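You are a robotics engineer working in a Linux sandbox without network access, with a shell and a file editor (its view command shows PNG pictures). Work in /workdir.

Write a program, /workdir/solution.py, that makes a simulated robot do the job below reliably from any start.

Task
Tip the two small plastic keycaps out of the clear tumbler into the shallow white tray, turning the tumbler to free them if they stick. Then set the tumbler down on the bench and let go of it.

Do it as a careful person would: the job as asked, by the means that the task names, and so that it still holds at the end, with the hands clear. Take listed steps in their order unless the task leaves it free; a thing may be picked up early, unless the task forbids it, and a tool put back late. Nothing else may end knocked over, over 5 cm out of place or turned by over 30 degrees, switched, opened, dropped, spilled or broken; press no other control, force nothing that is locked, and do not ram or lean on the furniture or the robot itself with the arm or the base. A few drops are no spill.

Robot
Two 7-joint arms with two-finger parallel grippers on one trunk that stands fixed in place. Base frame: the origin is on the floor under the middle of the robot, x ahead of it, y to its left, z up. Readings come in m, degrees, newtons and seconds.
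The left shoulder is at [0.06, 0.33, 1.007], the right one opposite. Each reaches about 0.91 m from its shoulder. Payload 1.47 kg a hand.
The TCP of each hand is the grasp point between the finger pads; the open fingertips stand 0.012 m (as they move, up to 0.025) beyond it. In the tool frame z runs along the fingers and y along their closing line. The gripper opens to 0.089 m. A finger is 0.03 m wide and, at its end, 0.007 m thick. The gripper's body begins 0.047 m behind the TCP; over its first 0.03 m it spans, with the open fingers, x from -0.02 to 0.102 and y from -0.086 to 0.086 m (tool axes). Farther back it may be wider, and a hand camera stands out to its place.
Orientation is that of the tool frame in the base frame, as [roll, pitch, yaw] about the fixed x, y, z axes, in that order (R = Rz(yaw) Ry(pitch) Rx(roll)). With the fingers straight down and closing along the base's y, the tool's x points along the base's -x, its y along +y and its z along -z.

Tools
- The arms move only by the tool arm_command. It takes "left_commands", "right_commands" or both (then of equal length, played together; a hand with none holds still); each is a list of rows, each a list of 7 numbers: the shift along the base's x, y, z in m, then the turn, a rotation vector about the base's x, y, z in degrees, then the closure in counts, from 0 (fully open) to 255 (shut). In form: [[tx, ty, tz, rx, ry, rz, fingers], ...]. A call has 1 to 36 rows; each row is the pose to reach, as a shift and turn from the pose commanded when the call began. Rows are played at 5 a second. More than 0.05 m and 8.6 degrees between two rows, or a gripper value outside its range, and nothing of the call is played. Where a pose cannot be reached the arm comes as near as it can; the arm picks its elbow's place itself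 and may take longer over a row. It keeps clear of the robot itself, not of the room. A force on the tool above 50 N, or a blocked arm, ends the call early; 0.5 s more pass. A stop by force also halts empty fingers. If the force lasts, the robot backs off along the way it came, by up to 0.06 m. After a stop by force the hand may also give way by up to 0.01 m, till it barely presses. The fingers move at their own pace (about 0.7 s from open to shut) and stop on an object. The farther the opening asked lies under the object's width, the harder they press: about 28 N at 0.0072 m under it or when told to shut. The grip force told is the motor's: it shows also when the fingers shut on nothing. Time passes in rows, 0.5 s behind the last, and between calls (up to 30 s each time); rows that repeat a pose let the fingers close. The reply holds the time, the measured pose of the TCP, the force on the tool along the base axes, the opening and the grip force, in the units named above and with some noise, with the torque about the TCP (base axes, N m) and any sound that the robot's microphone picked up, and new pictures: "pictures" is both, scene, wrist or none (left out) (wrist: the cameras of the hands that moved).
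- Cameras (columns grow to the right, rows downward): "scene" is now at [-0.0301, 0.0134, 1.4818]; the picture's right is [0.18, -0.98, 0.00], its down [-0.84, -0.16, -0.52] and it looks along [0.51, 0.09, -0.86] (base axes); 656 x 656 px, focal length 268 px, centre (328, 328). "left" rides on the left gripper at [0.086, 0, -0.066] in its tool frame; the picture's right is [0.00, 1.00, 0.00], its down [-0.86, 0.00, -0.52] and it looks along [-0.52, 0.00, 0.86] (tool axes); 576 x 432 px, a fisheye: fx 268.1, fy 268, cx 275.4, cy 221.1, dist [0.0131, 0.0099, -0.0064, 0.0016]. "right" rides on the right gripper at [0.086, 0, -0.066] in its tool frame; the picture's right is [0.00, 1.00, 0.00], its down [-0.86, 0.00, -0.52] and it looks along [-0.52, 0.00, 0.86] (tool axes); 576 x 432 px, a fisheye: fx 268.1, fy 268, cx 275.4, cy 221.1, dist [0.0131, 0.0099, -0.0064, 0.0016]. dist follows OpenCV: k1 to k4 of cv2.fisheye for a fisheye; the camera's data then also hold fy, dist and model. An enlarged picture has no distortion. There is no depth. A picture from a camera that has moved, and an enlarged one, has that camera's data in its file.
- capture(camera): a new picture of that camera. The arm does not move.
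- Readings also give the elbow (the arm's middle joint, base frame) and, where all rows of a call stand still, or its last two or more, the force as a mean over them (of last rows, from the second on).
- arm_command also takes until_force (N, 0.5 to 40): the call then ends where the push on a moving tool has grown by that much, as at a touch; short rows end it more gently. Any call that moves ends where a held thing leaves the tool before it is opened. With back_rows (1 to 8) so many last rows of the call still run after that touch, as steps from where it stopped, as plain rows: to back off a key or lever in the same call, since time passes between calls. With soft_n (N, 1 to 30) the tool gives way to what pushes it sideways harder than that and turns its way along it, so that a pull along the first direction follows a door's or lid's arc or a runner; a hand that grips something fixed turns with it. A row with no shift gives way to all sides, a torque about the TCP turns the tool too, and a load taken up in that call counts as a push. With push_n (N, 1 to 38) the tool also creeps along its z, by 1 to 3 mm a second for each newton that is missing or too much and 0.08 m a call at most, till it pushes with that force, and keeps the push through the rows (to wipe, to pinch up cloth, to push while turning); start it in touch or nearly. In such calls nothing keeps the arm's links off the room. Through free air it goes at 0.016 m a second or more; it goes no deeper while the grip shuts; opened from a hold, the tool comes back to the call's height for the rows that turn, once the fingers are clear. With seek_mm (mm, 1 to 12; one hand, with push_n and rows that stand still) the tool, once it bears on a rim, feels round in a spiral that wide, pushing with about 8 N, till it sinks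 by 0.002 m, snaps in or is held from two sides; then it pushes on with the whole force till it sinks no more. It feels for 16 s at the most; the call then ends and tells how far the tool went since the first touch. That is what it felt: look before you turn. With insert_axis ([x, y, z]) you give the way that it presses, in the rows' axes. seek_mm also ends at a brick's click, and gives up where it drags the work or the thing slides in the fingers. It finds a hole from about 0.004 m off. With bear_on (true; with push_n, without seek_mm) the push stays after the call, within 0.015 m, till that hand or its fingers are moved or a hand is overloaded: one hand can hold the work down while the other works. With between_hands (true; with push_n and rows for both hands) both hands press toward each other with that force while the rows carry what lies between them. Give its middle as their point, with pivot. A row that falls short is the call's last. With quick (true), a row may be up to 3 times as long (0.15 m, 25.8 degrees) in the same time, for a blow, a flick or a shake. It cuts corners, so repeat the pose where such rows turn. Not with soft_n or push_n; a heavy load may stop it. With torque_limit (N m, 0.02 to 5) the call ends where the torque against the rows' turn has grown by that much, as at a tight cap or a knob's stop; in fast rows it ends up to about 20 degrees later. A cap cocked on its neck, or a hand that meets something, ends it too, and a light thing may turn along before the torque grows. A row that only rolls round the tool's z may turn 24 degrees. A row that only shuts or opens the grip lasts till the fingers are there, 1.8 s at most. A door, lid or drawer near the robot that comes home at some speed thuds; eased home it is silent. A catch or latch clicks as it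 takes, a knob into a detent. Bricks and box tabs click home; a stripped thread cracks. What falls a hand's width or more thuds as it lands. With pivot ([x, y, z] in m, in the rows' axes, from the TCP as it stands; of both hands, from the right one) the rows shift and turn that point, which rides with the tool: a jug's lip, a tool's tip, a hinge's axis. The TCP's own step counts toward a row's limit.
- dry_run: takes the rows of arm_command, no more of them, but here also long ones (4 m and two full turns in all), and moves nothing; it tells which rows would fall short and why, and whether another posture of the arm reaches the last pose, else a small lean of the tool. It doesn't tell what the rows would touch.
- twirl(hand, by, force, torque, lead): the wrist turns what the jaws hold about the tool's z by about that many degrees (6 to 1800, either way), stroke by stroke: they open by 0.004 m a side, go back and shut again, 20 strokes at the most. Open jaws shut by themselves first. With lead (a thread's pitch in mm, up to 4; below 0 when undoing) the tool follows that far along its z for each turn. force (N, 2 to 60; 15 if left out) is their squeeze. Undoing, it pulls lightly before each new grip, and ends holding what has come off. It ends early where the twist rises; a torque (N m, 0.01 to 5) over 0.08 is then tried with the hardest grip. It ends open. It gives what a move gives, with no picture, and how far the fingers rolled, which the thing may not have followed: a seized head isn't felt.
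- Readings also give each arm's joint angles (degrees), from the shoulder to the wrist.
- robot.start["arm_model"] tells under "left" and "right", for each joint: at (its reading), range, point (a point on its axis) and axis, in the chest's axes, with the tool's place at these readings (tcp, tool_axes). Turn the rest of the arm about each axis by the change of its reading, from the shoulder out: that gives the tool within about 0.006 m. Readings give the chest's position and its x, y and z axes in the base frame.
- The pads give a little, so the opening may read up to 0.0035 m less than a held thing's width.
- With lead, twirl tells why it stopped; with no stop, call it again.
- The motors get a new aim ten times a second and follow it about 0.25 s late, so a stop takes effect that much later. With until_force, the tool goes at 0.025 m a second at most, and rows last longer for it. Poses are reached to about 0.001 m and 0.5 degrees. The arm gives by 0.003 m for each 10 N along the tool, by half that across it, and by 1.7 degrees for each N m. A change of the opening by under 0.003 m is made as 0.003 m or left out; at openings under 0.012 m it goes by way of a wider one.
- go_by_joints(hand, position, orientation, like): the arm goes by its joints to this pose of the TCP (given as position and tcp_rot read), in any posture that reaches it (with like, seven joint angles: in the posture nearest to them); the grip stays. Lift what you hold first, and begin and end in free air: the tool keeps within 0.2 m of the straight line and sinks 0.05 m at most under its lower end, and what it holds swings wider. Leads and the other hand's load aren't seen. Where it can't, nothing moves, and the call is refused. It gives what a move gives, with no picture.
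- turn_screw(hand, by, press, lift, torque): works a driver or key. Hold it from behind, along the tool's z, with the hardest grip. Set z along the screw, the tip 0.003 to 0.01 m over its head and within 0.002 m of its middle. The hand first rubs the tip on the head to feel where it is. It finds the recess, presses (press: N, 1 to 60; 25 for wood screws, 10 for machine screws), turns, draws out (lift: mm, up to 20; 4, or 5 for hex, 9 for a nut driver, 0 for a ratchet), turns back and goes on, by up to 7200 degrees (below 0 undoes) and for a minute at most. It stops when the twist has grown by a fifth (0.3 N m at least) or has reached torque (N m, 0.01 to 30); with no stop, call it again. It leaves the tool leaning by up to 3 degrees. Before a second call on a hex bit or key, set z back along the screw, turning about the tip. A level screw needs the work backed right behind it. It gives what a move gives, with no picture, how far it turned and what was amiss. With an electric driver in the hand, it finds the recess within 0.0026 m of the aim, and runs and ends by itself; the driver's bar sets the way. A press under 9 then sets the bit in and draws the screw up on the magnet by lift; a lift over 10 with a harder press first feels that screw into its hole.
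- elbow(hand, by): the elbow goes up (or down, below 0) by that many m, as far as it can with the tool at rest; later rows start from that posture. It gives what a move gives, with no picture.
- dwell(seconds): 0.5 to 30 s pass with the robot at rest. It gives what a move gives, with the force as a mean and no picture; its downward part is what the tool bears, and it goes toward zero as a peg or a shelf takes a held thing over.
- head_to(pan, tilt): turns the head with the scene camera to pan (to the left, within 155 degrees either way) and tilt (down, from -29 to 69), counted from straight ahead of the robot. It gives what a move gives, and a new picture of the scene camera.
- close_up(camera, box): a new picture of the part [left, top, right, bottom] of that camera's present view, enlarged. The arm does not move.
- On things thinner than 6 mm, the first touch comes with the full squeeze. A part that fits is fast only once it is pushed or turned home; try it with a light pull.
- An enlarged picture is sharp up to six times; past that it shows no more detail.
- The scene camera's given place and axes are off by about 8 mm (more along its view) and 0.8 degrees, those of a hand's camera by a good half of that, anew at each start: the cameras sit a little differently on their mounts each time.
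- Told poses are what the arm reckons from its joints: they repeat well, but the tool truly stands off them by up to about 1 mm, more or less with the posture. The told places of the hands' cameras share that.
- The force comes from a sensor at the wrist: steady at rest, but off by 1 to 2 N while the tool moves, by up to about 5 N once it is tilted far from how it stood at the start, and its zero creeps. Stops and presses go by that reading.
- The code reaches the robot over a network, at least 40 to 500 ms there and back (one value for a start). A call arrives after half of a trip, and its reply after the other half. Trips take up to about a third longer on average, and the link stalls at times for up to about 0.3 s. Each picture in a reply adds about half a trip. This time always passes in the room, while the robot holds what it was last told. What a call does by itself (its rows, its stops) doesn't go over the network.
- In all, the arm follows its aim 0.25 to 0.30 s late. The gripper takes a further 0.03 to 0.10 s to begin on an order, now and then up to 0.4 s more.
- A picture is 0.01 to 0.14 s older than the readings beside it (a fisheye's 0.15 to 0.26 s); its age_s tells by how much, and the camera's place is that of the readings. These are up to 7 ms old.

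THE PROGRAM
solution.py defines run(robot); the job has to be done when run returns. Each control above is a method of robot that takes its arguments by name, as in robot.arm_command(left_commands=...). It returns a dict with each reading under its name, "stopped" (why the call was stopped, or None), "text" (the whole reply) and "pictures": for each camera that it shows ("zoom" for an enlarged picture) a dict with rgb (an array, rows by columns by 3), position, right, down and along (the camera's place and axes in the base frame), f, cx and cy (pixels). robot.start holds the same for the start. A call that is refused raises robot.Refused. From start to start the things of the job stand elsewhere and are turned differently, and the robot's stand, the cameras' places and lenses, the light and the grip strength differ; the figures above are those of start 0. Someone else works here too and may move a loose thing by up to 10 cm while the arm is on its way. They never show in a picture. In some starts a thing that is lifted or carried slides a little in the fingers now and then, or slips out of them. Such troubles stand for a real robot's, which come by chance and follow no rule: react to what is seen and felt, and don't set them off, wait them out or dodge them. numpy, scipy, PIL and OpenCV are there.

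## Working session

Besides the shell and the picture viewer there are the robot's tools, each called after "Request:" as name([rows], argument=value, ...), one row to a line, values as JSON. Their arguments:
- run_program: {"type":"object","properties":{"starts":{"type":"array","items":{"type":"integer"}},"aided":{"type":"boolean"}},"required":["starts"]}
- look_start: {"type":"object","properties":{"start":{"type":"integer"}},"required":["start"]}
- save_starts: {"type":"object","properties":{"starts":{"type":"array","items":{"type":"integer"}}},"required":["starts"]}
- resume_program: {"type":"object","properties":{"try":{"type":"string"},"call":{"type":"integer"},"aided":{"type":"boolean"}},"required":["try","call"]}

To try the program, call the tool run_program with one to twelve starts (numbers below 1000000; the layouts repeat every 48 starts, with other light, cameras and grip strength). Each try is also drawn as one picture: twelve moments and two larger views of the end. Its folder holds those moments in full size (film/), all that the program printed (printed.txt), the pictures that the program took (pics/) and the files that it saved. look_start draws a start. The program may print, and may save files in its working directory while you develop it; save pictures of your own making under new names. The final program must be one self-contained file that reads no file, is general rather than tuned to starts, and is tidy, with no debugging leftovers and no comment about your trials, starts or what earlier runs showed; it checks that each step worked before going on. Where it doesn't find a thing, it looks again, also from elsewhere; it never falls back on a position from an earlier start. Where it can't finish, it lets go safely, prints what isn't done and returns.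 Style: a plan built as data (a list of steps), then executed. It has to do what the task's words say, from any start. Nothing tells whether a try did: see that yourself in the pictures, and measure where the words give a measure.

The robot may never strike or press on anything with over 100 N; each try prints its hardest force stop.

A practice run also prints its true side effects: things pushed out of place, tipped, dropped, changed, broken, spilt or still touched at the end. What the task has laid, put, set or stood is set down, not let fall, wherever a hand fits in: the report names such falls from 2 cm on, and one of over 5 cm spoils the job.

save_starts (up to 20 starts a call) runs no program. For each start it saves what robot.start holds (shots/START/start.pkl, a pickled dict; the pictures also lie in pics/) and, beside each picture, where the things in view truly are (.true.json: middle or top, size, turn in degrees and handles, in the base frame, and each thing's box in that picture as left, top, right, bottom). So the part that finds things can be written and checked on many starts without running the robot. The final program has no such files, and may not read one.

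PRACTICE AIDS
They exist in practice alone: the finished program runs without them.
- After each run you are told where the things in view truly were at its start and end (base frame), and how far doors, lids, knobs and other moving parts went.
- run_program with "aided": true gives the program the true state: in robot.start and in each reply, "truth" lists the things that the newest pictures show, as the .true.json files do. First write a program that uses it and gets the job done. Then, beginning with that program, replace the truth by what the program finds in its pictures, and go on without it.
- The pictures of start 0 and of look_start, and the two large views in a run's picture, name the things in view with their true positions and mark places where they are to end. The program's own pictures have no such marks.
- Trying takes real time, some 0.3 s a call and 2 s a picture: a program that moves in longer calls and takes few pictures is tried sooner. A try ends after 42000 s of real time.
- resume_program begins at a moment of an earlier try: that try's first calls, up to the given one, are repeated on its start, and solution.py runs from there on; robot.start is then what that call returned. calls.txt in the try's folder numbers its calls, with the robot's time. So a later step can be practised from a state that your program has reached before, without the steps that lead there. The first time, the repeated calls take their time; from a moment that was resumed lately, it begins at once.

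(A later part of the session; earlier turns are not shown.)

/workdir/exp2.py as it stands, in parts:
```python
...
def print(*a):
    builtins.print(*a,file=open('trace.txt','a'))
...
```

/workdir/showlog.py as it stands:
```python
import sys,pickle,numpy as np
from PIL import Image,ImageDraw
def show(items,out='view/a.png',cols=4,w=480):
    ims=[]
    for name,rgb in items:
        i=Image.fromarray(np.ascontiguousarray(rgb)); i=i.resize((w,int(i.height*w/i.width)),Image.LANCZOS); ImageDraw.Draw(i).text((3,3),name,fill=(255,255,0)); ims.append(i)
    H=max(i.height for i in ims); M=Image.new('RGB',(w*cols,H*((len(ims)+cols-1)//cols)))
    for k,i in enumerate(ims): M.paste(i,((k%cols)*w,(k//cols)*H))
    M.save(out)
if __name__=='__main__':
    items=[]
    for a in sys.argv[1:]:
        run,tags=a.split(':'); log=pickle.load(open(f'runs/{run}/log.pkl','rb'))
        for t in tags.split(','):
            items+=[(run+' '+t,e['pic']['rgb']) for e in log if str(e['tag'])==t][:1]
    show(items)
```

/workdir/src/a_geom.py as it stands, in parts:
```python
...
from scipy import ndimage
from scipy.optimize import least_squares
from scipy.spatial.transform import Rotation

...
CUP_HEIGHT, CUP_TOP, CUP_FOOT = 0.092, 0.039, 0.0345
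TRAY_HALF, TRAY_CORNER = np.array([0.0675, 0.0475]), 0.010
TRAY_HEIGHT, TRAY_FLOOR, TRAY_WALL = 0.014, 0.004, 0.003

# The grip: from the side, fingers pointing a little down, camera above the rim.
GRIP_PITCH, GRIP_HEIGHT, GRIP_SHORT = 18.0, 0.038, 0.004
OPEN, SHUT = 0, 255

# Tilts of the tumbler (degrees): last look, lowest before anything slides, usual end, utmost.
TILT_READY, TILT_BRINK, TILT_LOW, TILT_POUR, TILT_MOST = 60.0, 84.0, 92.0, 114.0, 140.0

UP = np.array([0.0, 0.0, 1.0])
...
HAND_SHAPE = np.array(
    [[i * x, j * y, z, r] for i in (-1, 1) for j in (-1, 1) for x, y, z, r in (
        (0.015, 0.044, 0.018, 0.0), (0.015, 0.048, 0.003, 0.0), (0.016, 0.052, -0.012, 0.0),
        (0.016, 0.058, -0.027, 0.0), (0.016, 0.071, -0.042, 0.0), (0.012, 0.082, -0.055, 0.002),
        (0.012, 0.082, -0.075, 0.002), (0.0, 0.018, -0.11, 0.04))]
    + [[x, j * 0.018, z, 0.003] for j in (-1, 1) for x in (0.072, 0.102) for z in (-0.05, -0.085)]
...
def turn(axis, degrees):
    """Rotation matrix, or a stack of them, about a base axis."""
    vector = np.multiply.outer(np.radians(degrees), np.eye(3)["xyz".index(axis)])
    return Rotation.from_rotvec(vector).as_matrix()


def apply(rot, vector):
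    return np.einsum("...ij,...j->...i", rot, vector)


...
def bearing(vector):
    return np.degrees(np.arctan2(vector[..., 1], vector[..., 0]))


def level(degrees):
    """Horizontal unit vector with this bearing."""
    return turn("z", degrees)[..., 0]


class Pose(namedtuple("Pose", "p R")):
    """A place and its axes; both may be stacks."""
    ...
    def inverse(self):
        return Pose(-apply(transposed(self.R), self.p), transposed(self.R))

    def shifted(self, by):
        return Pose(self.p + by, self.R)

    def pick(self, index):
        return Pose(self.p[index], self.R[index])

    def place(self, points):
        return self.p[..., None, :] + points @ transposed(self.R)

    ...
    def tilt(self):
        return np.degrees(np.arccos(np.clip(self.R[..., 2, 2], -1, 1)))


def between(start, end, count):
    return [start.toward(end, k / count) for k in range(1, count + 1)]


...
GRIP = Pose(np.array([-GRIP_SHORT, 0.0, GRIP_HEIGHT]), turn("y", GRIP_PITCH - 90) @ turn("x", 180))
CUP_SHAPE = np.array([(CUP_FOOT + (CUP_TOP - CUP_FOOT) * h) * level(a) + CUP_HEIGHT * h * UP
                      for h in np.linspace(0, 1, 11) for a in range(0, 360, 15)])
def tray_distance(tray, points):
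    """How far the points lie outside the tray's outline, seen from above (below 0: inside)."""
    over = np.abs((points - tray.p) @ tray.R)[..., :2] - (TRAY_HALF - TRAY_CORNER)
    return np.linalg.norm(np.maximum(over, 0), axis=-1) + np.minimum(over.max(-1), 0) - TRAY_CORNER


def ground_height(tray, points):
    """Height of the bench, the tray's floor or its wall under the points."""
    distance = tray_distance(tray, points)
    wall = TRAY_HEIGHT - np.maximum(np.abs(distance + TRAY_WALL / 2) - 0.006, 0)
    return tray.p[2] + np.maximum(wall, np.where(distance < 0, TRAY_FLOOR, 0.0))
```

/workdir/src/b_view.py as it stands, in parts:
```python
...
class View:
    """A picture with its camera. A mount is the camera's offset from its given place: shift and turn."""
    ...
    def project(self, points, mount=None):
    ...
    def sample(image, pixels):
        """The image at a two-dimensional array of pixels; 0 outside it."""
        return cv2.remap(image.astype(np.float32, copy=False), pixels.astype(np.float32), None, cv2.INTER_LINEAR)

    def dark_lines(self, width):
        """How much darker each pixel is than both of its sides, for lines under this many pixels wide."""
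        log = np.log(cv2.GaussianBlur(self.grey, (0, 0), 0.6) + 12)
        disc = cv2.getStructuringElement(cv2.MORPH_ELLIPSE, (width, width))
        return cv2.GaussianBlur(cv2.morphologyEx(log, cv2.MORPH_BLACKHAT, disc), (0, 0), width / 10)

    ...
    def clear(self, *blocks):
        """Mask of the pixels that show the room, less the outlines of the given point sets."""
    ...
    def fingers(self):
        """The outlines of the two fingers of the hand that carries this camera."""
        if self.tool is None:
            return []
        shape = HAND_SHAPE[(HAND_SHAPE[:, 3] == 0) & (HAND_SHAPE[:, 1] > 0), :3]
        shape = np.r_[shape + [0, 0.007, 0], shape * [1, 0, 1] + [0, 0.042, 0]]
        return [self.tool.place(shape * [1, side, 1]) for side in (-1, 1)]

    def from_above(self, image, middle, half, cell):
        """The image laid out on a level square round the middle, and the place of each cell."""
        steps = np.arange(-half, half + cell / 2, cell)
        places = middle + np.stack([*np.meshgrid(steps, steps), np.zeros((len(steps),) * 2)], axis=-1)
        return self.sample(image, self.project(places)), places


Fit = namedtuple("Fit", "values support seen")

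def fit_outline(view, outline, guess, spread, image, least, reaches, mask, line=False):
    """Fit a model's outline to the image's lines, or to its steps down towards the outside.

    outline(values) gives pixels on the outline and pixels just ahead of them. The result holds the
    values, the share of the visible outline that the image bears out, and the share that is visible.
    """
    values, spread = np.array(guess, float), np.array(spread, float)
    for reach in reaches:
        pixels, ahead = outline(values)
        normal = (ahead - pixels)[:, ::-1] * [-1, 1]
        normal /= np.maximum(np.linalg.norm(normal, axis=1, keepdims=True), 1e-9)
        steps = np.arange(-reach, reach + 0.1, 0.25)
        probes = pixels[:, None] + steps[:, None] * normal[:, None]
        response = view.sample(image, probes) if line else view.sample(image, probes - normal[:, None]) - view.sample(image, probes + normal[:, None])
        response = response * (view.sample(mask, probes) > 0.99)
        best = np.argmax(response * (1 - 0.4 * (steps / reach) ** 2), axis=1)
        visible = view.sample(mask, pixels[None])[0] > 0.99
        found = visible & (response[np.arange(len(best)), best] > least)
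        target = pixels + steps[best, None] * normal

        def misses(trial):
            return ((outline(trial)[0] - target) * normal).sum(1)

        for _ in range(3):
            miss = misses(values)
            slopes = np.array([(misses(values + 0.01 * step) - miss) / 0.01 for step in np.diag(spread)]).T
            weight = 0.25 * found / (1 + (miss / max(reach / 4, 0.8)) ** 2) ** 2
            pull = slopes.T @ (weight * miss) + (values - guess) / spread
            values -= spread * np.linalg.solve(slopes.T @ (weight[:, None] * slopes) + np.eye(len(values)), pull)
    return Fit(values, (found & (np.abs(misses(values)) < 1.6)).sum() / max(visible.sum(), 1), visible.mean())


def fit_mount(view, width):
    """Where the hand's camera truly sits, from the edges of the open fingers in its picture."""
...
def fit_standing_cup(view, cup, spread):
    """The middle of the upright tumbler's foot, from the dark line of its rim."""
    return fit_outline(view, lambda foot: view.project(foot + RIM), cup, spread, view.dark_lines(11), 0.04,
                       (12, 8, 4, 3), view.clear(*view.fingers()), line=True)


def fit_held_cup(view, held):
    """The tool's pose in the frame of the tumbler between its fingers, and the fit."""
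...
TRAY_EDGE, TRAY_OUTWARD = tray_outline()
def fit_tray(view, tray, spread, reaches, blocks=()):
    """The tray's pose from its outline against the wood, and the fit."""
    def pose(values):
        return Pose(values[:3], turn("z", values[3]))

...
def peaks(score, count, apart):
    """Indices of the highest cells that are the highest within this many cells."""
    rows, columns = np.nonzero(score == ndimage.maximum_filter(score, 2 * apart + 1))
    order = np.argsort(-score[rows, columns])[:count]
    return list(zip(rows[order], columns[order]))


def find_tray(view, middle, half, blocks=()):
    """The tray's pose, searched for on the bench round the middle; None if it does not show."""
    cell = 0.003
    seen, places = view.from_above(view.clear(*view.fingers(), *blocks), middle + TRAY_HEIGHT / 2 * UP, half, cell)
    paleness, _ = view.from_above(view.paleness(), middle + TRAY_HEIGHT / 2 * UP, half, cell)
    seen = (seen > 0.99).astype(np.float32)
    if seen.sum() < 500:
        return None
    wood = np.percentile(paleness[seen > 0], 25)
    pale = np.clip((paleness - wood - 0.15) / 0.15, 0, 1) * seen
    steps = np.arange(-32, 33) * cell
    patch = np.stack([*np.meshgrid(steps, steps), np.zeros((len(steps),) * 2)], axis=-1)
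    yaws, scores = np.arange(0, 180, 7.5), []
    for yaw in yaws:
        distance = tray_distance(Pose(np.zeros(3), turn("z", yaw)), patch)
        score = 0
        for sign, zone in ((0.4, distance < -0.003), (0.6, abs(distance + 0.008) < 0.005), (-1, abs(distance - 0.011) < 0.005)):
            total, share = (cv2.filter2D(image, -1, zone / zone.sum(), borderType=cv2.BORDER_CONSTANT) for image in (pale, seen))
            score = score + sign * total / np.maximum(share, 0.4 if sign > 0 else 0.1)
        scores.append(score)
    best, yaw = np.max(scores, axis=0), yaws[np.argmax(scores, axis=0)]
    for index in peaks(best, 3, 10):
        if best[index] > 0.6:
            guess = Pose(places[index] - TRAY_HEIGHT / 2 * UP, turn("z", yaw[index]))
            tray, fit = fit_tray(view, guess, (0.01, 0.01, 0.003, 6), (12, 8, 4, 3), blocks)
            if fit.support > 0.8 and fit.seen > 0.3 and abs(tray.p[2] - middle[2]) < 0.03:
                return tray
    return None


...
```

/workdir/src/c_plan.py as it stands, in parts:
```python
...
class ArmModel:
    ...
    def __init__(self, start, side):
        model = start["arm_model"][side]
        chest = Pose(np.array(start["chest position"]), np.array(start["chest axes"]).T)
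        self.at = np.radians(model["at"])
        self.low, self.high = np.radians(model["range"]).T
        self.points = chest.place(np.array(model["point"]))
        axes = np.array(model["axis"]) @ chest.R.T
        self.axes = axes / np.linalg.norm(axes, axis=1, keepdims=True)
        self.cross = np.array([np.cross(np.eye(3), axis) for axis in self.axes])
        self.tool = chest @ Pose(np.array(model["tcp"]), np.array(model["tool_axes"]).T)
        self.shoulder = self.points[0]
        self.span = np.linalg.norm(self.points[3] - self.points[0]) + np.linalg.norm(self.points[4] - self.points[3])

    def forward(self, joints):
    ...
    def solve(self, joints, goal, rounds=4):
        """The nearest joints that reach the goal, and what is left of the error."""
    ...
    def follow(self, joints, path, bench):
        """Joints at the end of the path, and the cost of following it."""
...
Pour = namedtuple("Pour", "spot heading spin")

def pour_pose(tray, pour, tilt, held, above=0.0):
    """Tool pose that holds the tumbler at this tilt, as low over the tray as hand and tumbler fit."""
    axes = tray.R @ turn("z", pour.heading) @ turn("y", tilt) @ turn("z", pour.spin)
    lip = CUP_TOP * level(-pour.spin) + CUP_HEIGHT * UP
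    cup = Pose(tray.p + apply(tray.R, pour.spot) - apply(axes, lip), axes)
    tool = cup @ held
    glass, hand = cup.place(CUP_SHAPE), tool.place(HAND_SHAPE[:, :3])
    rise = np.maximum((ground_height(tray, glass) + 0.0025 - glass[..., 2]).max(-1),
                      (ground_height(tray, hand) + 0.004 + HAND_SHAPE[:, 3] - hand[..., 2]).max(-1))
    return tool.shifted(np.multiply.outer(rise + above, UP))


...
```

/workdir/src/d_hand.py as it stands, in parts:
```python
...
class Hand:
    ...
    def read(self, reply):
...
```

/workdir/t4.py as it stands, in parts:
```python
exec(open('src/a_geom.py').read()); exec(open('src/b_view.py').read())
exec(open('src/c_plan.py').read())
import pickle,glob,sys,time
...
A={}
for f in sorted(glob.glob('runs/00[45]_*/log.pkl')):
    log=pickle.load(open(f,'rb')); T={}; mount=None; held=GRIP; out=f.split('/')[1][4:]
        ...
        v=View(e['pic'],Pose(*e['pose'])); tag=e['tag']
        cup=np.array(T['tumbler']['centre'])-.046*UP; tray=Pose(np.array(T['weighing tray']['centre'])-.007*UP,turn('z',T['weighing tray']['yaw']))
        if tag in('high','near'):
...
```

View /workdir/view/a.png

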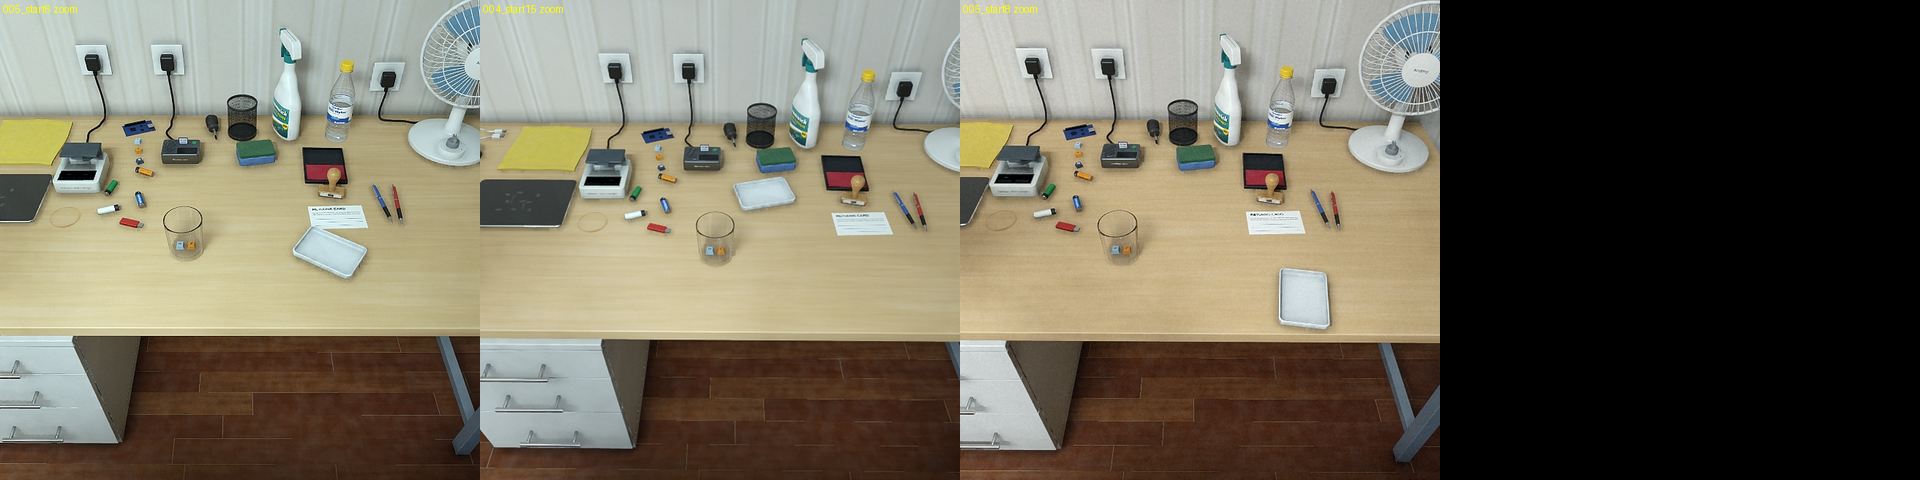

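```bash
cd /workdir; cat > t6.py <<'E'
exec(open('src/a_geom.py').read()); src=open('src/b_view.py').read().replace("        if best[index] > 0.6:","        print('  cand',places[index][:2],round(best[index],2),'wood %.2f'%wood,end='')\n        if best[index] > 0.4:").replace("            if fit.support > 0.8 and fit.seen > 0.3 and","            print(fit.values,'%.2f %.2f'%fit[1:])\n            if 0 and"); exec(src)
import pickle,glob,sys,time
from showlog import show
np.set_printoptions(precision=3,suppress=True,linewidth=200)
for run,tag in (('005_start3','zoom'),('005_start9','zoom'),('005_start4','ready')):
    log=pickle.load(open(f'runs/{run}/log.pkl','rb')); e=[e for e in log if e['tag']==tag][0]; h=[e for e in log if e['tag']=='high'][0]
    v=View(e['pic'],e['pose'] and Pose(*e['pose'])); print(run)
    if tag!='zoom': v.mount=fit_mount(View(h['pic'],Pose(*h['pose'])),h['width']).values
    find_tray(v,*((np.array([.72,0,.74]),.42) if tag=='zoom' else (np.array([.625,-.13,.74]),.2)),[(v.tool@GRIP.inverse()).place(CUP_SHAPE)] if v.tool else []); print()
items=[]
for f in sorted(glob.glob('runs/00[45]_*/log.pkl')):
    log=pickle.load(open(f,'rb')); e=[e for e in log if e['tag']=='check'][0]; v=View(e['pic'],Pose(*e['pose']))
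    tp=[np.array(t['centre']) for t in e['truth'] if 'tray' in t['name']][0]
    a,_=v.from_above(v.rgb,tp,.085,.001); b,_=v.from_above(v.blueness,tp,.085,.001); b=b-np.median(b[60:110,60:110])
    items.append((f[5:16],np.r_[a,cv2.applyColorMap(np.clip(128+b*300,0,255).astype(np.uint8),cv2.COLORMAP_JET)[...,::-1]].astype(np.uint8)))
show(items,cols=6,w=250)
E
python3 t6.py
```

```text
005_start3
  cand [ 1.098 -0.081] 0.94 wood -0.53[ 1.107 -0.079  0.741  7.453] 0.54 1.00
  cand [ 0.693 -0.252] 0.93 wood -0.53[  0.688  -0.25    0.741 127.9  ] 0.79 1.00
  cand [ 0.831 -0.273] 0.83 wood -0.53[ 0.82  -0.27   0.739 92.787] 0.48 1.00

005_start9
  cand [ 0.618 -0.102] 0.98 wood -0.35[  0.615  -0.103   0.741 163.405] 0.78 1.00
  cand [ 1.101 -0.093] 0.97 wood -0.35[ 1.111 -0.089  0.741  6.812] 0.55 1.00
  cand [ 0.84  -0.276] 0.76 wood -0.35[ 0.852 -0.28   0.741 92.012] 0.50 1.00

005_start4
  cand [ 0.8   -0.174] 1.0 wood -0.50[ 0.808 -0.176  0.741 92.121] 0.92 0.39
  cand [ 0.8   -0.177] 1.0 wood -0.50[ 0.808 -0.176  0.741 92.079] 0.92 0.39
  cand [ 0.596 -0.192] 0.97 wood -0.50[ 0.594 -0.192  0.739 91.528] 0.98 0.47
```

View /workdir/view/a.png

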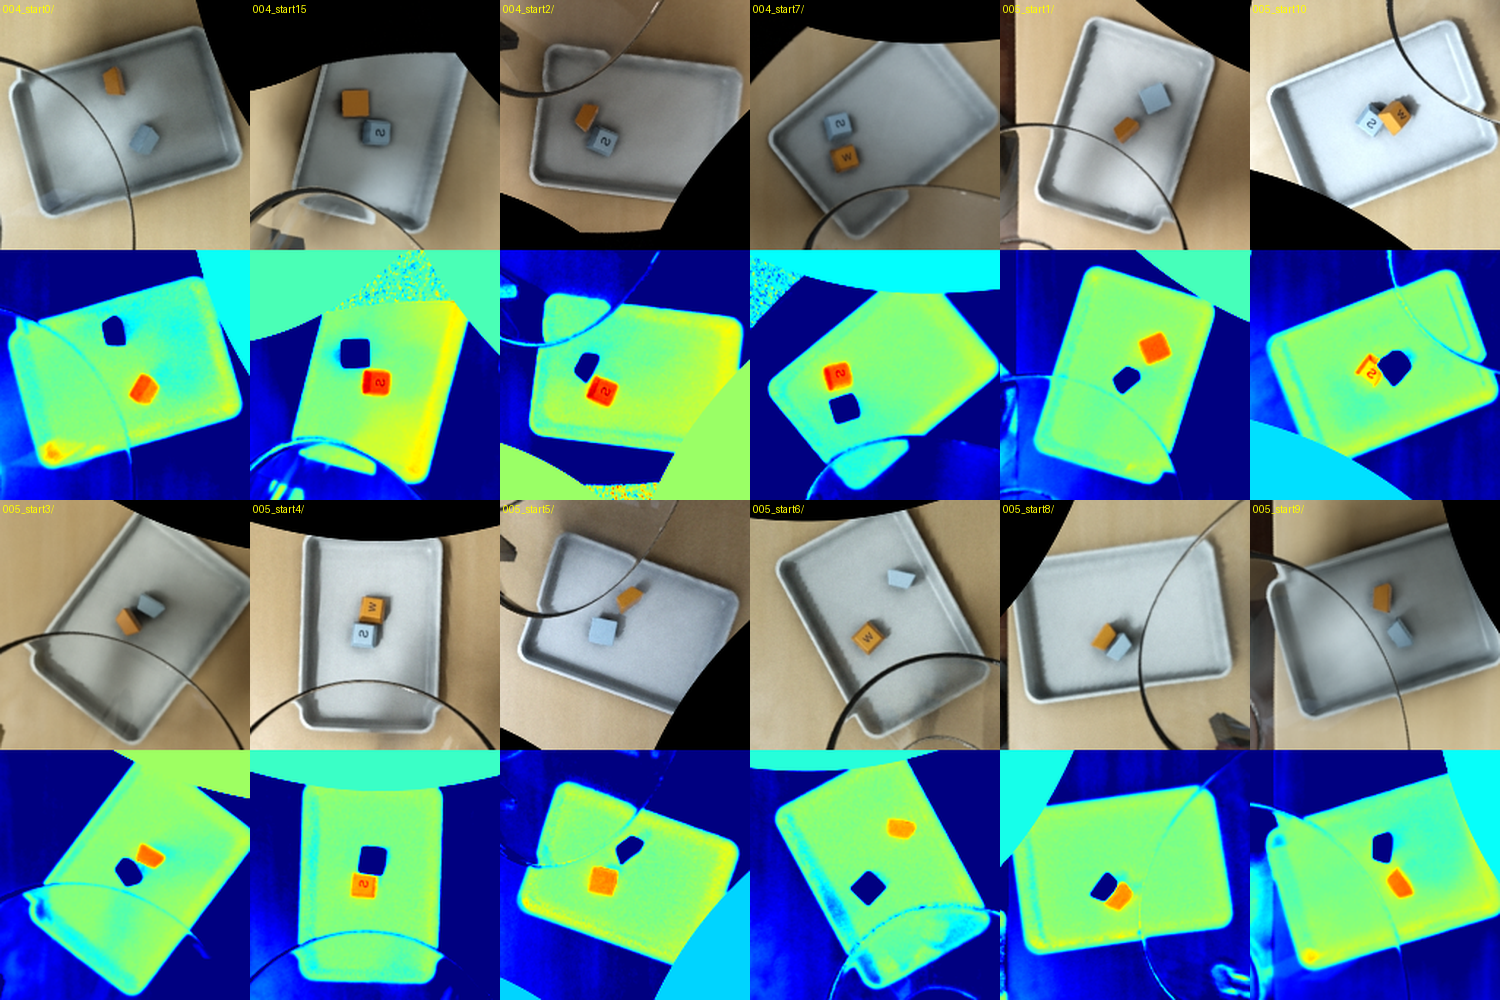

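```bash
cd /workdir; cp -r src src_v0; python3 - <<'E'
s=open('src/a_geom.py').read()
s=s.replace("from scipy.optimize import least_squares\n","")
s=s[:s.index("def ground_height")]+'''class Ground(namedtuple("Ground", "tray caps")):
    """The bench with the tray on it, and the keycaps (colour: place) known to lie in the tray."""

    def height(self, points):
        distance = tray_distance(self.tray, points)
        wall = TRAY_HEIGHT - np.maximum(np.abs(distance + TRAY_WALL / 2) - 0.006, 0)
        height = np.maximum(wall, np.where(distance < 0, TRAY_FLOOR, 0.0))
        for cap in self.caps.values():
            near = np.linalg.norm((points - cap)[..., :2], axis=-1) < CAP_SIZE
            height = np.maximum(height, near * (TRAY_FLOOR + CAP_SIZE))
        return self.tray.p[2] + height

    def rise(self, tool, held):
        """How far the tool has to go up (below 0: may go down) for hand and tumbler to be just clear."""
        glass, hand = (tool @ held.inverse()).place(CUP_SHAPE), tool.place(HAND_SHAPE[:, :3])
        return np.maximum((self.height(glass) + 0.0025 - glass[..., 2]).max(-1),
                          (self.height(hand) + 0.004 + HAND_SHAPE[:, 3] - hand[..., 2]).max(-1))

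'''
s=s.replace('''TRAY_HEIGHT, TRAY_FLOOR, TRAY_WALL = 0.014, 0.004, 0.003
''','''TRAY_HEIGHT, TRAY_FLOOR, TRAY_WALL = 0.014, 0.004, 0.003
CAP_SIZE = 0.016
CAPS = {"orange": (-1, 0.35), "blue": (1, 0.085)}     # the way and least amount each differs from white in blueness
''').replace('''OPEN, SHUT = 0, 255
''','''OPEN, SHUT = 0, 255
CARRY_HEIGHT = 0.038              # of the tumbler's foot: clear of the tray even after sliding in the fingers
''').replace('''# Tilts of the tumbler (degrees): last look, lowest before anything slides, usual end, utmost.
TILT_READY, TILT_BRINK, TILT_LOW, TILT_POUR, TILT_MOST = 60.0, 84.0, 92.0, 114.0, 140.0
''','''# Tilts of the tumbler (degrees): for looking at the tray, with the rim at its lowest, and to end a pour.
TILT_LOOK, TILT_LOW, TILT_POUR = 58.0, 92.0, 113.0
LOOK_ABOVE = 0.025
''')
open('src/a_geom.py','w').write(s)

s=open('src/c_plan.py').read()
s=s[:s.index("def pour_pose")]+'''def pour_pose(ground, pour, tilt, held, above=0.0):
    """Tool pose that holds the tumbler at this tilt, as low over the tray as hand and tumbler fit."""
    tray = ground.tray
    axes = tray.R @ turn("z", pour.heading) @ turn("y", tilt) @ turn("z", pour.spin)
    lip = CUP_TOP * level(-pour.spin) + CUP_HEIGHT * UP
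    tool = Pose(tray.p + apply(tray.R, pour.spot) - apply(axes, lip), axes) @ held
    return tool.shifted(np.multiply.outer(ground.rise(tool, held) + above, UP))


def lip_height(tool, held):
    """Height of the rim's lowest point."""
    cup = tool @ held.inverse()
    return cup.p[..., 2] + CUP_HEIGHT * cup.R[..., 2, 2] - CUP_TOP * np.sin(np.radians(cup.tilt()))


def pour_options(ground, held):
    """Ways to pour, each with its risk that a keycap hops out: a high drop or little room ahead."""
    grid = np.array([(x, y, heading, spin) for x in np.linspace(-0.04, 0.04, 7) for y in (-0.018, 0.0, 0.018)
                     for heading in range(0, 360, 15) for spin in range(-60, 61, 15)])
    spot = np.c_[grid[:, :2], np.zeros(len(grid))]
    room = []
    for fan, weight in ((0, 1.0), (-25, 1.15), (25, 1.15), (-70, 1.9), (70, 1.9), (180, 2.6)):
        way = level(grid[:, 2] + fan)[:, :2]
        ahead = ((TRAY_HALF - TRAY_WALL) - np.sign(way) * spot[:, :2]) / np.maximum(np.abs(way), 1e-6)
        room.append(weight * ahead.min(1))
    room = np.min(room, axis=0)
    keep = room > 0.045
    pours = Pour(spot[keep], grid[keep, 2], grid[keep, 3])
    drop = lip_height(pour_pose(ground, pours, TILT_LOW, held), held) - ground.tray.p[2] - TRAY_FLOOR
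    return pours, 5 * (drop + 0.005) / room[keep]


def swung(arm, start, place):
    """The start pose carried level to above this place, turning with the arm about its shoulder."""
    swing = bearing(place - arm.shoulder) - bearing(start.p - arm.shoulder)
    return Pose(place * (1 - UP) + start.p * UP, turn("z", swing) @ start.R)


def carry_path(arm, start, end):
    """Swing the tumbler over to the tray, then lean it."""
    over = swung(arm, start, end.p)
    return between(start, over, 4) + between(over, end, 6)


def tipping_path(ground, pour, held):
    return [pour_pose(ground, pour, TILT_LOOK, held, LOOK_ABOVE)] + [
        pour_pose(ground, pour, tilt, held) for tilt in np.linspace(TILT_LOOK + 14, TILT_POUR, 5)]


def rank_pours(arm, joints, starts, costs, ground, held, clutter, most):
    """Pairs of a start (with its joints and cost so far) and a pour, cheapest first: (cost, start's index, pour)."""
    pours, risk = pour_options(ground, held)
    low = pour_pose(ground, pours, TILT_LOW, held)
    risk = risk + clutter.cost([low], held)
    stretch = np.linalg.norm(low.p - arm.hand_length * low.R[:, :, 2] - arm.shoulder, axis=1) - arm.span
    order = np.argsort(np.where(stretch < arm.wrist_offset, risk + 25 * np.maximum(stretch + 0.02, 0), np.inf))
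    _, first = np.unique(np.c_[pours.heading, pours.spin][order], axis=0, return_index=True)
    chosen = order[np.sort(first)][:most]
    pours = Pour(*(field[chosen] for field in pours))
    i, k = (index.ravel() for index in np.indices((len(joints), len(chosen))))
    look, *tipping = (pose.pick(k) for pose in tipping_path(ground, pours, held))
    carrying = carry_path(arm, starts.pick(i), look)
    total = arm.follow(joints[i], carrying + tipping, ground.tray.p[2])[1] + costs[i] + risk[chosen][k]
    live = np.flatnonzero(np.isfinite(total))
    if len(live):
        total[live] += clutter.cost([pose.pick(live) for pose in carrying[1::2]], held)
    return [(total[n], i[n], Pour(*(field[k[n]] for field in pours))) for n in live[np.argsort(total[live])][:200]]


def approach_poses(cup, yaw):
    """Tool poses for the grip, just short of it, and high above that."""
    grip = Pose(cup, turn("z", yaw)) @ GRIP
    near = grip.shifted(0.02 * UP - 0.075 * level(yaw))
    return grip, near, near.shifted(0.18 * UP - 0.02 * level(yaw))


def grip_options(arm, cup, clutter):
    """Distinct ways for this arm to grip the tumbler: yaw, joints at the grip and high above it, cost."""
    random = np.random.default_rng(0)
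    yaw = np.repeat(bearing(cup - arm.shoulder) + np.arange(-45, 46, 15), 60)
    seeds = random.uniform(arm.low, arm.high, (len(yaw), 7))
    seeds[:, :4] = np.radians([30, 65, -20, 90]) + random.normal(0, 0.5, (len(yaw), 4))
    grip, near, high = approach_poses(cup, yaw)
    joints, _ = arm.solve(seeds, grip, 30)
    above, cost = arm.follow(joints, [grip] + between(grip, near, 2) + between(near, high, 3), cup[2])
    cost += clutter.cost([grip, near], GRIP)
    order = np.argsort(cost)[:np.isfinite(cost).sum()]
    _, first = np.unique(np.c_[yaw, np.round(joints[:, [2, 4, 6]] / 0.8)][order], axis=0, return_index=True)
    keep = order[np.sort(first)][:40]
    return yaw[keep], joints[keep], above[keep], cost[keep]


Grip = namedtuple("Grip", "cost side yaw joints")


def rank_grips(arms, cup, ground, clutter):
    """Hands, sides of approach and postures from which a pour can be reached, best first."""
    grips = []
    for side, arm in arms.items():
        yaw, joints, above, cost = grip_options(arm, cup, clutter)
        if len(yaw):
            lifted = approach_poses(cup, yaw)[0].shifted(CARRY_HEIGHT * UP)
            ranked = rank_pours(arm, joints, lifted, cost, ground, GRIP, clutter, 70)
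            grips += {i: Grip(total, side, yaw[i], above[i]) for total, i, _ in reversed(ranked)}.values()
    return sorted(grips, key=lambda grip: grip.cost)

'''
s=s.replace('''        self.span = np.linalg.norm(self.points[3] - self.points[0]) + np.linalg.norm(self.points[4] - self.points[3])
''','''        self.span = np.linalg.norm(np.diff(self.points[[0, 3, 4]], axis=0), axis=1).sum()
        wrist = (self.tool.p - self.points[4]) @ self.tool.R
        self.hand_length, self.wrist_offset = wrist[2], np.linalg.norm(wrist[:2])
''')
open('src/c_plan.py','w').write(s)

s=open('src/b_view.py').read()
s=s.replace('"values support seen"','"values doubt support seen"')
s=s.replace('''values, the share of the visible outline that the image bears out, and the share that is visible.''','''values, their standard errors, the share of the visible outline that the image bears out, and the
    share of the outline that is visible.''')
s=s.replace('''            values -= spread * np.linalg.solve(slopes.T @ (weight[:, None] * slopes) + np.eye(len(values)), pull)
    return Fit(values, (found & (np.abs(misses(values)) < 1.6)).sum() / max(visible.sum(), 1), visible.mean())''','''            variance = np.linalg.inv(slopes.T @ (weight[:, None] * slopes) + np.eye(len(values)))
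            values -= spread * (variance @ pull)
    support = (found & (np.abs(misses(values)) < 1.8)).sum() / max(visible.sum(), 1)
    return Fit(values, spread * np.sqrt(np.diag(variance)), support, visible.mean())''')
s=s.replace('''        response = view.sample(image, probes) if line else view.sample(image, probes - normal[:, None]) - view.sample(image, probes + normal[:, None])
''','''        if line:
            response = view.sample(image, probes)
        else:
            response = view.sample(image, probes - normal[:, None]) - view.sample(image, probes + normal[:, None])
''')
s=s[:s.index("def find_tray")]+'''def square(cell, count):
    """Level grid of points round the origin."""
    steps = np.arange(-count, count + 1) * cell
    return np.stack([*np.meshgrid(steps, steps), np.zeros((len(steps),) * 2)], axis=-1)


def find_tray(view, middle, half, blocks=()):
    """The tray's pose, searched for on the bench round the middle; None if it does not show."""
    cell, lift = 0.003, TRAY_HEIGHT / 2 * UP
    places = middle + lift + square(cell, round(half / cell))
    pixels = view.project(places)
    seen = (view.sample(view.clear(*view.fingers(), *blocks), pixels) > 0.99).astype(np.float32)
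    if seen.sum() < 500:
        return None
    paleness = view.sample(view.paleness(), pixels)
    pale = np.clip((paleness - np.percentile(paleness[seen > 0], 25) - 0.15) / 0.15, 0, 1) * seen
    yaws, scores = np.arange(0, 180, 7.5), []
    for yaw in yaws:
        distance = tray_distance(Pose(np.zeros(3), turn("z", yaw)), square(cell, 32))
        zones = (distance < -0.003, abs(distance + 0.008) < 0.005, abs(distance - 0.011) < 0.005)
        score = 0
        for weight, zone in zip((0.4, 0.6, -1), zones):
            total, share = (cv2.filter2D(image, -1, zone / zone.sum(), borderType=cv2.BORDER_CONSTANT)
                            for image in (pale, seen))
            score = score + weight * total / np.maximum(share, 0.45 if weight > 0 else 0.1)
        scores.append(score)
    best, yaw = np.max(scores, axis=0), yaws[np.argmax(scores, axis=0)]
    found = []
    for index in peaks(best, 6, 10):
        guess = Pose(places[index] - lift, turn("z", yaw[index]))
        tray, fit = fit_tray(view, guess, (0.015, 0.015, 0.008, 6), (14, 8, 4, 3), blocks)
        off = abs(tray.p[2] - middle[2]) / np.linalg.norm(view.camera.p - tray.p)
        if best[index] > 0.6 and fit.support > 0.7 and fit.seen > 0.35 and off < 0.045 and fit.doubt[2] < 0.0065:
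            found.append((fit.support + fit.seen, tray))
    return max(found, key=lambda pair: pair[0])[1] if found else None


def find_cup(view, middle, half):
    """The foot of the upright tumbler, searched for round the middle; None if it does not show."""
    cell = 0.0015
    places = middle + CUP_HEIGHT * UP + square(cell, round(half / cell))
    lines = view.sample(np.minimum(view.dark_lines(11), 0.15) * view.clear(*view.fingers()), view.project(places))
    off = np.linalg.norm(square(cell, 36), axis=-1) - CUP_TOP
    ring, beside = np.exp(-(off / 0.002) ** 2), np.exp(-((abs(off) - 0.007) / 0.003) ** 2)
    score = cv2.filter2D(lines, -1, ring / ring.sum() - beside / beside.sum(), borderType=cv2.BORDER_CONSTANT)
    for index in peaks(score, 4, 12):
        fit = fit_standing_cup(view, places[index] - CUP_HEIGHT * UP, (0.01, 0.01, 0.01))
        grey = view.sample(view.grey, view.project(fit.values + CUP_HEIGHT * UP + square(cell, 36)))
        see_through = np.median(grey[off < -0.006]) > 0.65 * np.median(grey[off > 0.006])
        if score[index] > 0.035 and fit.support > 0.7 and fit.seen > 0.5 and see_through \\
                and abs(fit.values[2] - middle[2]) < 0.03:
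            return fit.values
    return None


def caps_in_tray(view, tray, blocks=()):
    """The keycaps that show on the tray's floor, as colour: place."""
    cell = 0.001
    places = tray.place(square(cell, 70) + (TRAY_FLOOR + CAP_SIZE / 3) * UP)
    pixels = view.project(places)
    inside = (tray_distance(tray, places) < -0.005) & (view.sample(view.clear(*view.fingers(), *blocks), pixels) > 0.99)
    if inside.sum() < 1500:
        return {}
    blueness = cv2.GaussianBlur(view.sample(view.blueness, pixels), (0, 0), 1.0)
    shade = np.where(inside, blueness, np.median(blueness[inside]))
    around = ndimage.zoom(ndimage.median_filter(shade[::4, ::4], 11), len(shade) / len(shade[::4]), order=1)
    caps = {}
    for colour, (sign, least) in CAPS.items():
        blobs, count = ndimage.label(ndimage.binary_opening(sign * (shade - around) > least, np.ones((5, 5))))
        for blob in (blobs == n for n in range(1, count + 1)):
            if 0.25 < blob.sum() * (cell / CAP_SIZE) ** 2 < 2.5 and np.ptp(np.argwhere(blob), axis=0).max() * cell < 2 * CAP_SIZE:
                caps[colour] = places[blob].mean(0)
    return caps


class Clutter:
    """What a view from the head shows on the bench besides bare wood, the tumbler and the tray."""

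    def __init__(self, view, cup, tray):
        self.view, self.bench = view, tray.p[2]
        colour = np.log(cv2.GaussianBlur(view.rgb, (0, 0), 1.2) + 4)
        pixels = view.project((cup + tray.p) / 2 + square(0.005, 25))
        wood = np.median(view.sample(colour, pixels).reshape(-1, 3), axis=0)
        change = colour - wood
        bare = (np.ptp(change, axis=2) < 0.16) & (np.abs(change.mean(2)) < 0.6)
        walls = np.r_[TRAY_EDGE, TRAY_EDGE + TRAY_HEIGHT * UP]
        bare |= (view.clear(cup + CUP_SHAPE, tray.place(walls)) == 0) & (view.clear() > 0)
        regions, _ = ndimage.label(ndimage.binary_opening(bare, np.ones((5, 5))))
        top = np.argwhere(regions == np.argmax(np.bincount(regions[regions > 0])))[:, ::-1]
        self.top = cv2.fillConvexPoly(np.zeros(bare.shape, np.float32), cv2.convexHull(top.astype(np.int32)), 1)
        self.things = ndimage.binary_dilation(ndimage.binary_opening(~bare, np.ones((2, 2))), iterations=5)
        self.feet = self.things & ndimage.binary_erosion(self.top, iterations=12)

    def on_bench(self, points):
        return self.view.project(points * (1 - UP) + self.bench * UP)

    def cost(self, poses, held):
        """A penalty for stacks of tool poses at which hand or tumbler may be inside some other thing."""
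        hits = 0
        for tool in poses:
            points = tool.place(np.r_[HAND_SHAPE[:, :3], held.inverse().place(CUP_SHAPE[::5])])
            points[:, :len(HAND_SHAPE), 2] -= HAND_SHAPE[:, 3]
            hits = hits + (self.view.sample(self.feet, self.on_bench(points))
                           * self.view.sample(self.things, self.view.project(points))).sum(1)
        return 0.8 * np.tanh(hits / 6)

    def is_free(self, spots):
        """Whether the tumbler would stand on bare wood, well in from the edge, at each of these spots."""
        disc = np.concatenate([radius * level(np.arange(0, 360, 20)) for radius in (0.01, 0.025, 0.04, 0.05)])
        return self.view.sample(self.top * ~self.things, self.on_bench(spots[:, None] + disc)).min(1) > 0.5

'''
i=s.index("    def from_above"); j=s.index("Fit = namedtuple")
s=s[:i].rstrip()+"\n\n\n"+s[j:]
open('src/b_view.py','w').write(s)
E
cat > t7.py <<'E'
exec(open('src/a_geom.py').read()); exec(open('src/b_view.py').read())
import pickle,glob,sys,time
from showlog import show
np.set_printoptions(precision=0,suppress=True,linewidth=200)
items=[]
for f in sorted(glob.glob('runs/00[45]_*/log.pkl')):
    log=pickle.load(open(f,'rb')); T={}; out=f.split('/')[1][4:]; mount=np.zeros(6)
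    for e in log:
        for t in e['truth']: T[t['name']]=t
        tag=e['tag']
        if tag not in('zoom','high','near','ready','check','away'): continue
        v=View(e['pic'],e['pose'] and Pose(*e['pose']))
        cup=np.array(T['tumbler']['centre'])-.046*UP; tp=np.array(T['weighing tray']['centre'])-.007*UP
        if tag=='high': mount=fit_mount(v,e['width']).values
        v.mount=mount; out+=' |'+tag
        if tag in('zoom','high','near','away'):
            c=find_cup(v,*((np.array([.72,0,.74]),.42) if tag=='zoom' else (cup+[.03,.03,0],.18))); out+=' C'+(str((c-cup)*1e3) if c is not None else '-')
        if tag in('zoom','high','ready','check'):
            bl=[(v.tool@fit_held_cup(v,GRIP)[0].inverse()).place(CUP_SHAPE)] if tag in('ready','check') else []
            r=find_tray(v,*((np.array([.72,0,.74]),.42) if tag=='zoom' else (tp+[.03,.03,0],.2)),bl); out+=' T'+(str((r.p-tp)*1e3)+''.join(k[0] for k in caps_in_tray(v,r,bl)) if r else '-')
        if tag=='zoom':
            cl=Clutter(v,c,r); im=e['pic']['rgb'].copy(); im[cl.feet]//=2; im[cl.things&~cl.feet,0]=255; im[cl.top==0,1]=0; items.append((out[:8],im))
    print(out.replace('.',''))
show(items[:8],w=400)
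E
time python3 t7.py
```

```text
start0 |zoom C[ 7  2 -0] T[13  2 -1] |high C[ 0 -0  2] T- |near C[-1  0  1] |ready T[0 0 1] |check T[0 0 1]ob |away C[-1  1  1]
start15 |zoom C[  1 -11  -1] T[  3 -13  -2] |high C[ 2 -0  2] T[4 2 5] |near C[-0 -0 -0] |ready T[-0 -2  3]b |check T[-2  5  3]ob |away C[0 0 1]
start2 |zoom C[ 7 -2  3] T[13 -2  2] |high C[1 1 1] T- |near C[ 0 -0 -0] |ready T[ 0 -0 -0] |check T[ 1  0 -0]ob |away C[-1 -0  0]
start7 |zoom C[-5 -3 -1] T[ 0 -4 -4] |high C[ 1  1 -1] T[0 1 2] |near C[ 0  0 -0] |ready T[ 1 -0  1] |check T[1 2 0]ob |away C[ 1  1 -1]
start1 |zoom C[2 1 5] T[4 1 4] |high C[ 1 -1 -0] T- |near C[ 0 -1 -1] |ready T[-0 -0 -1] |check T[-0 -0 -1]ob |away C[ 0 -1 -1]
start10 |zoom C[-9  8 -0] T[-3 10 -3] |high C[-1  1  1] T- |near C[-1 -1 -0] |ready T[ 0 -0 -0] |check T[ 1 -2 -1]ob |away C[-1 -1  0]
start3 |zoom C[13  3  8] T[20 -1  9] |high C[ 1 -1  0] T[ 2 -0  3] |near C[ 1 -1 -1] |ready T[ 2 -0  1] |check T[ 2 -0  1]ob |away C[ 1 -0 -1]
start4 |zoom C[ 7 -2  9] T[ 4 -8 13] |high C[-0 -1  0] T[1 3 6] |near C[-1 -0 -1] |ready T[ -1 -28  -1] |check T[ -1 -28  -1]ob |away C[-1  0 -1]
start5 |zoom C[ 2 16  9] T[ 4 15 10] |high C[0 1 1] T- |near C[ 0  1 -0] |ready T[ 1  0 -1] |check T[ 1  0 -2]ob |away C[ 0  1 -1]
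start6 |zoom C[10 -3  6] T[12 -4  6] |high C[ 0 -1  1] T[ 1 -2  3] |near C[-0 -1 -0] |ready T[1 1 1] |check T[1 1 1]ob |away C[-1 -0  0]
start8 |zoom C[-2 -3  6] T[-4 -3  5] |high C[ 0 -1  0] T[-1 -5  1] |near C[-1 -0 -1] |ready T[-1 -1 -0] |check T[-8 -0 -0]ob |away C[-0  0  0]
start9 |zoom C[-13  -4   5] T[-14  -5   7] |high C[ 1 -0  1] T- |near C[-0 -1  1] |ready T[-1 -0 -1] |check T[-1  0 -1]ob |away C[-1 -0  1]
real	0m16.507s
user	0m16.448s
sys	0m0.204s
```

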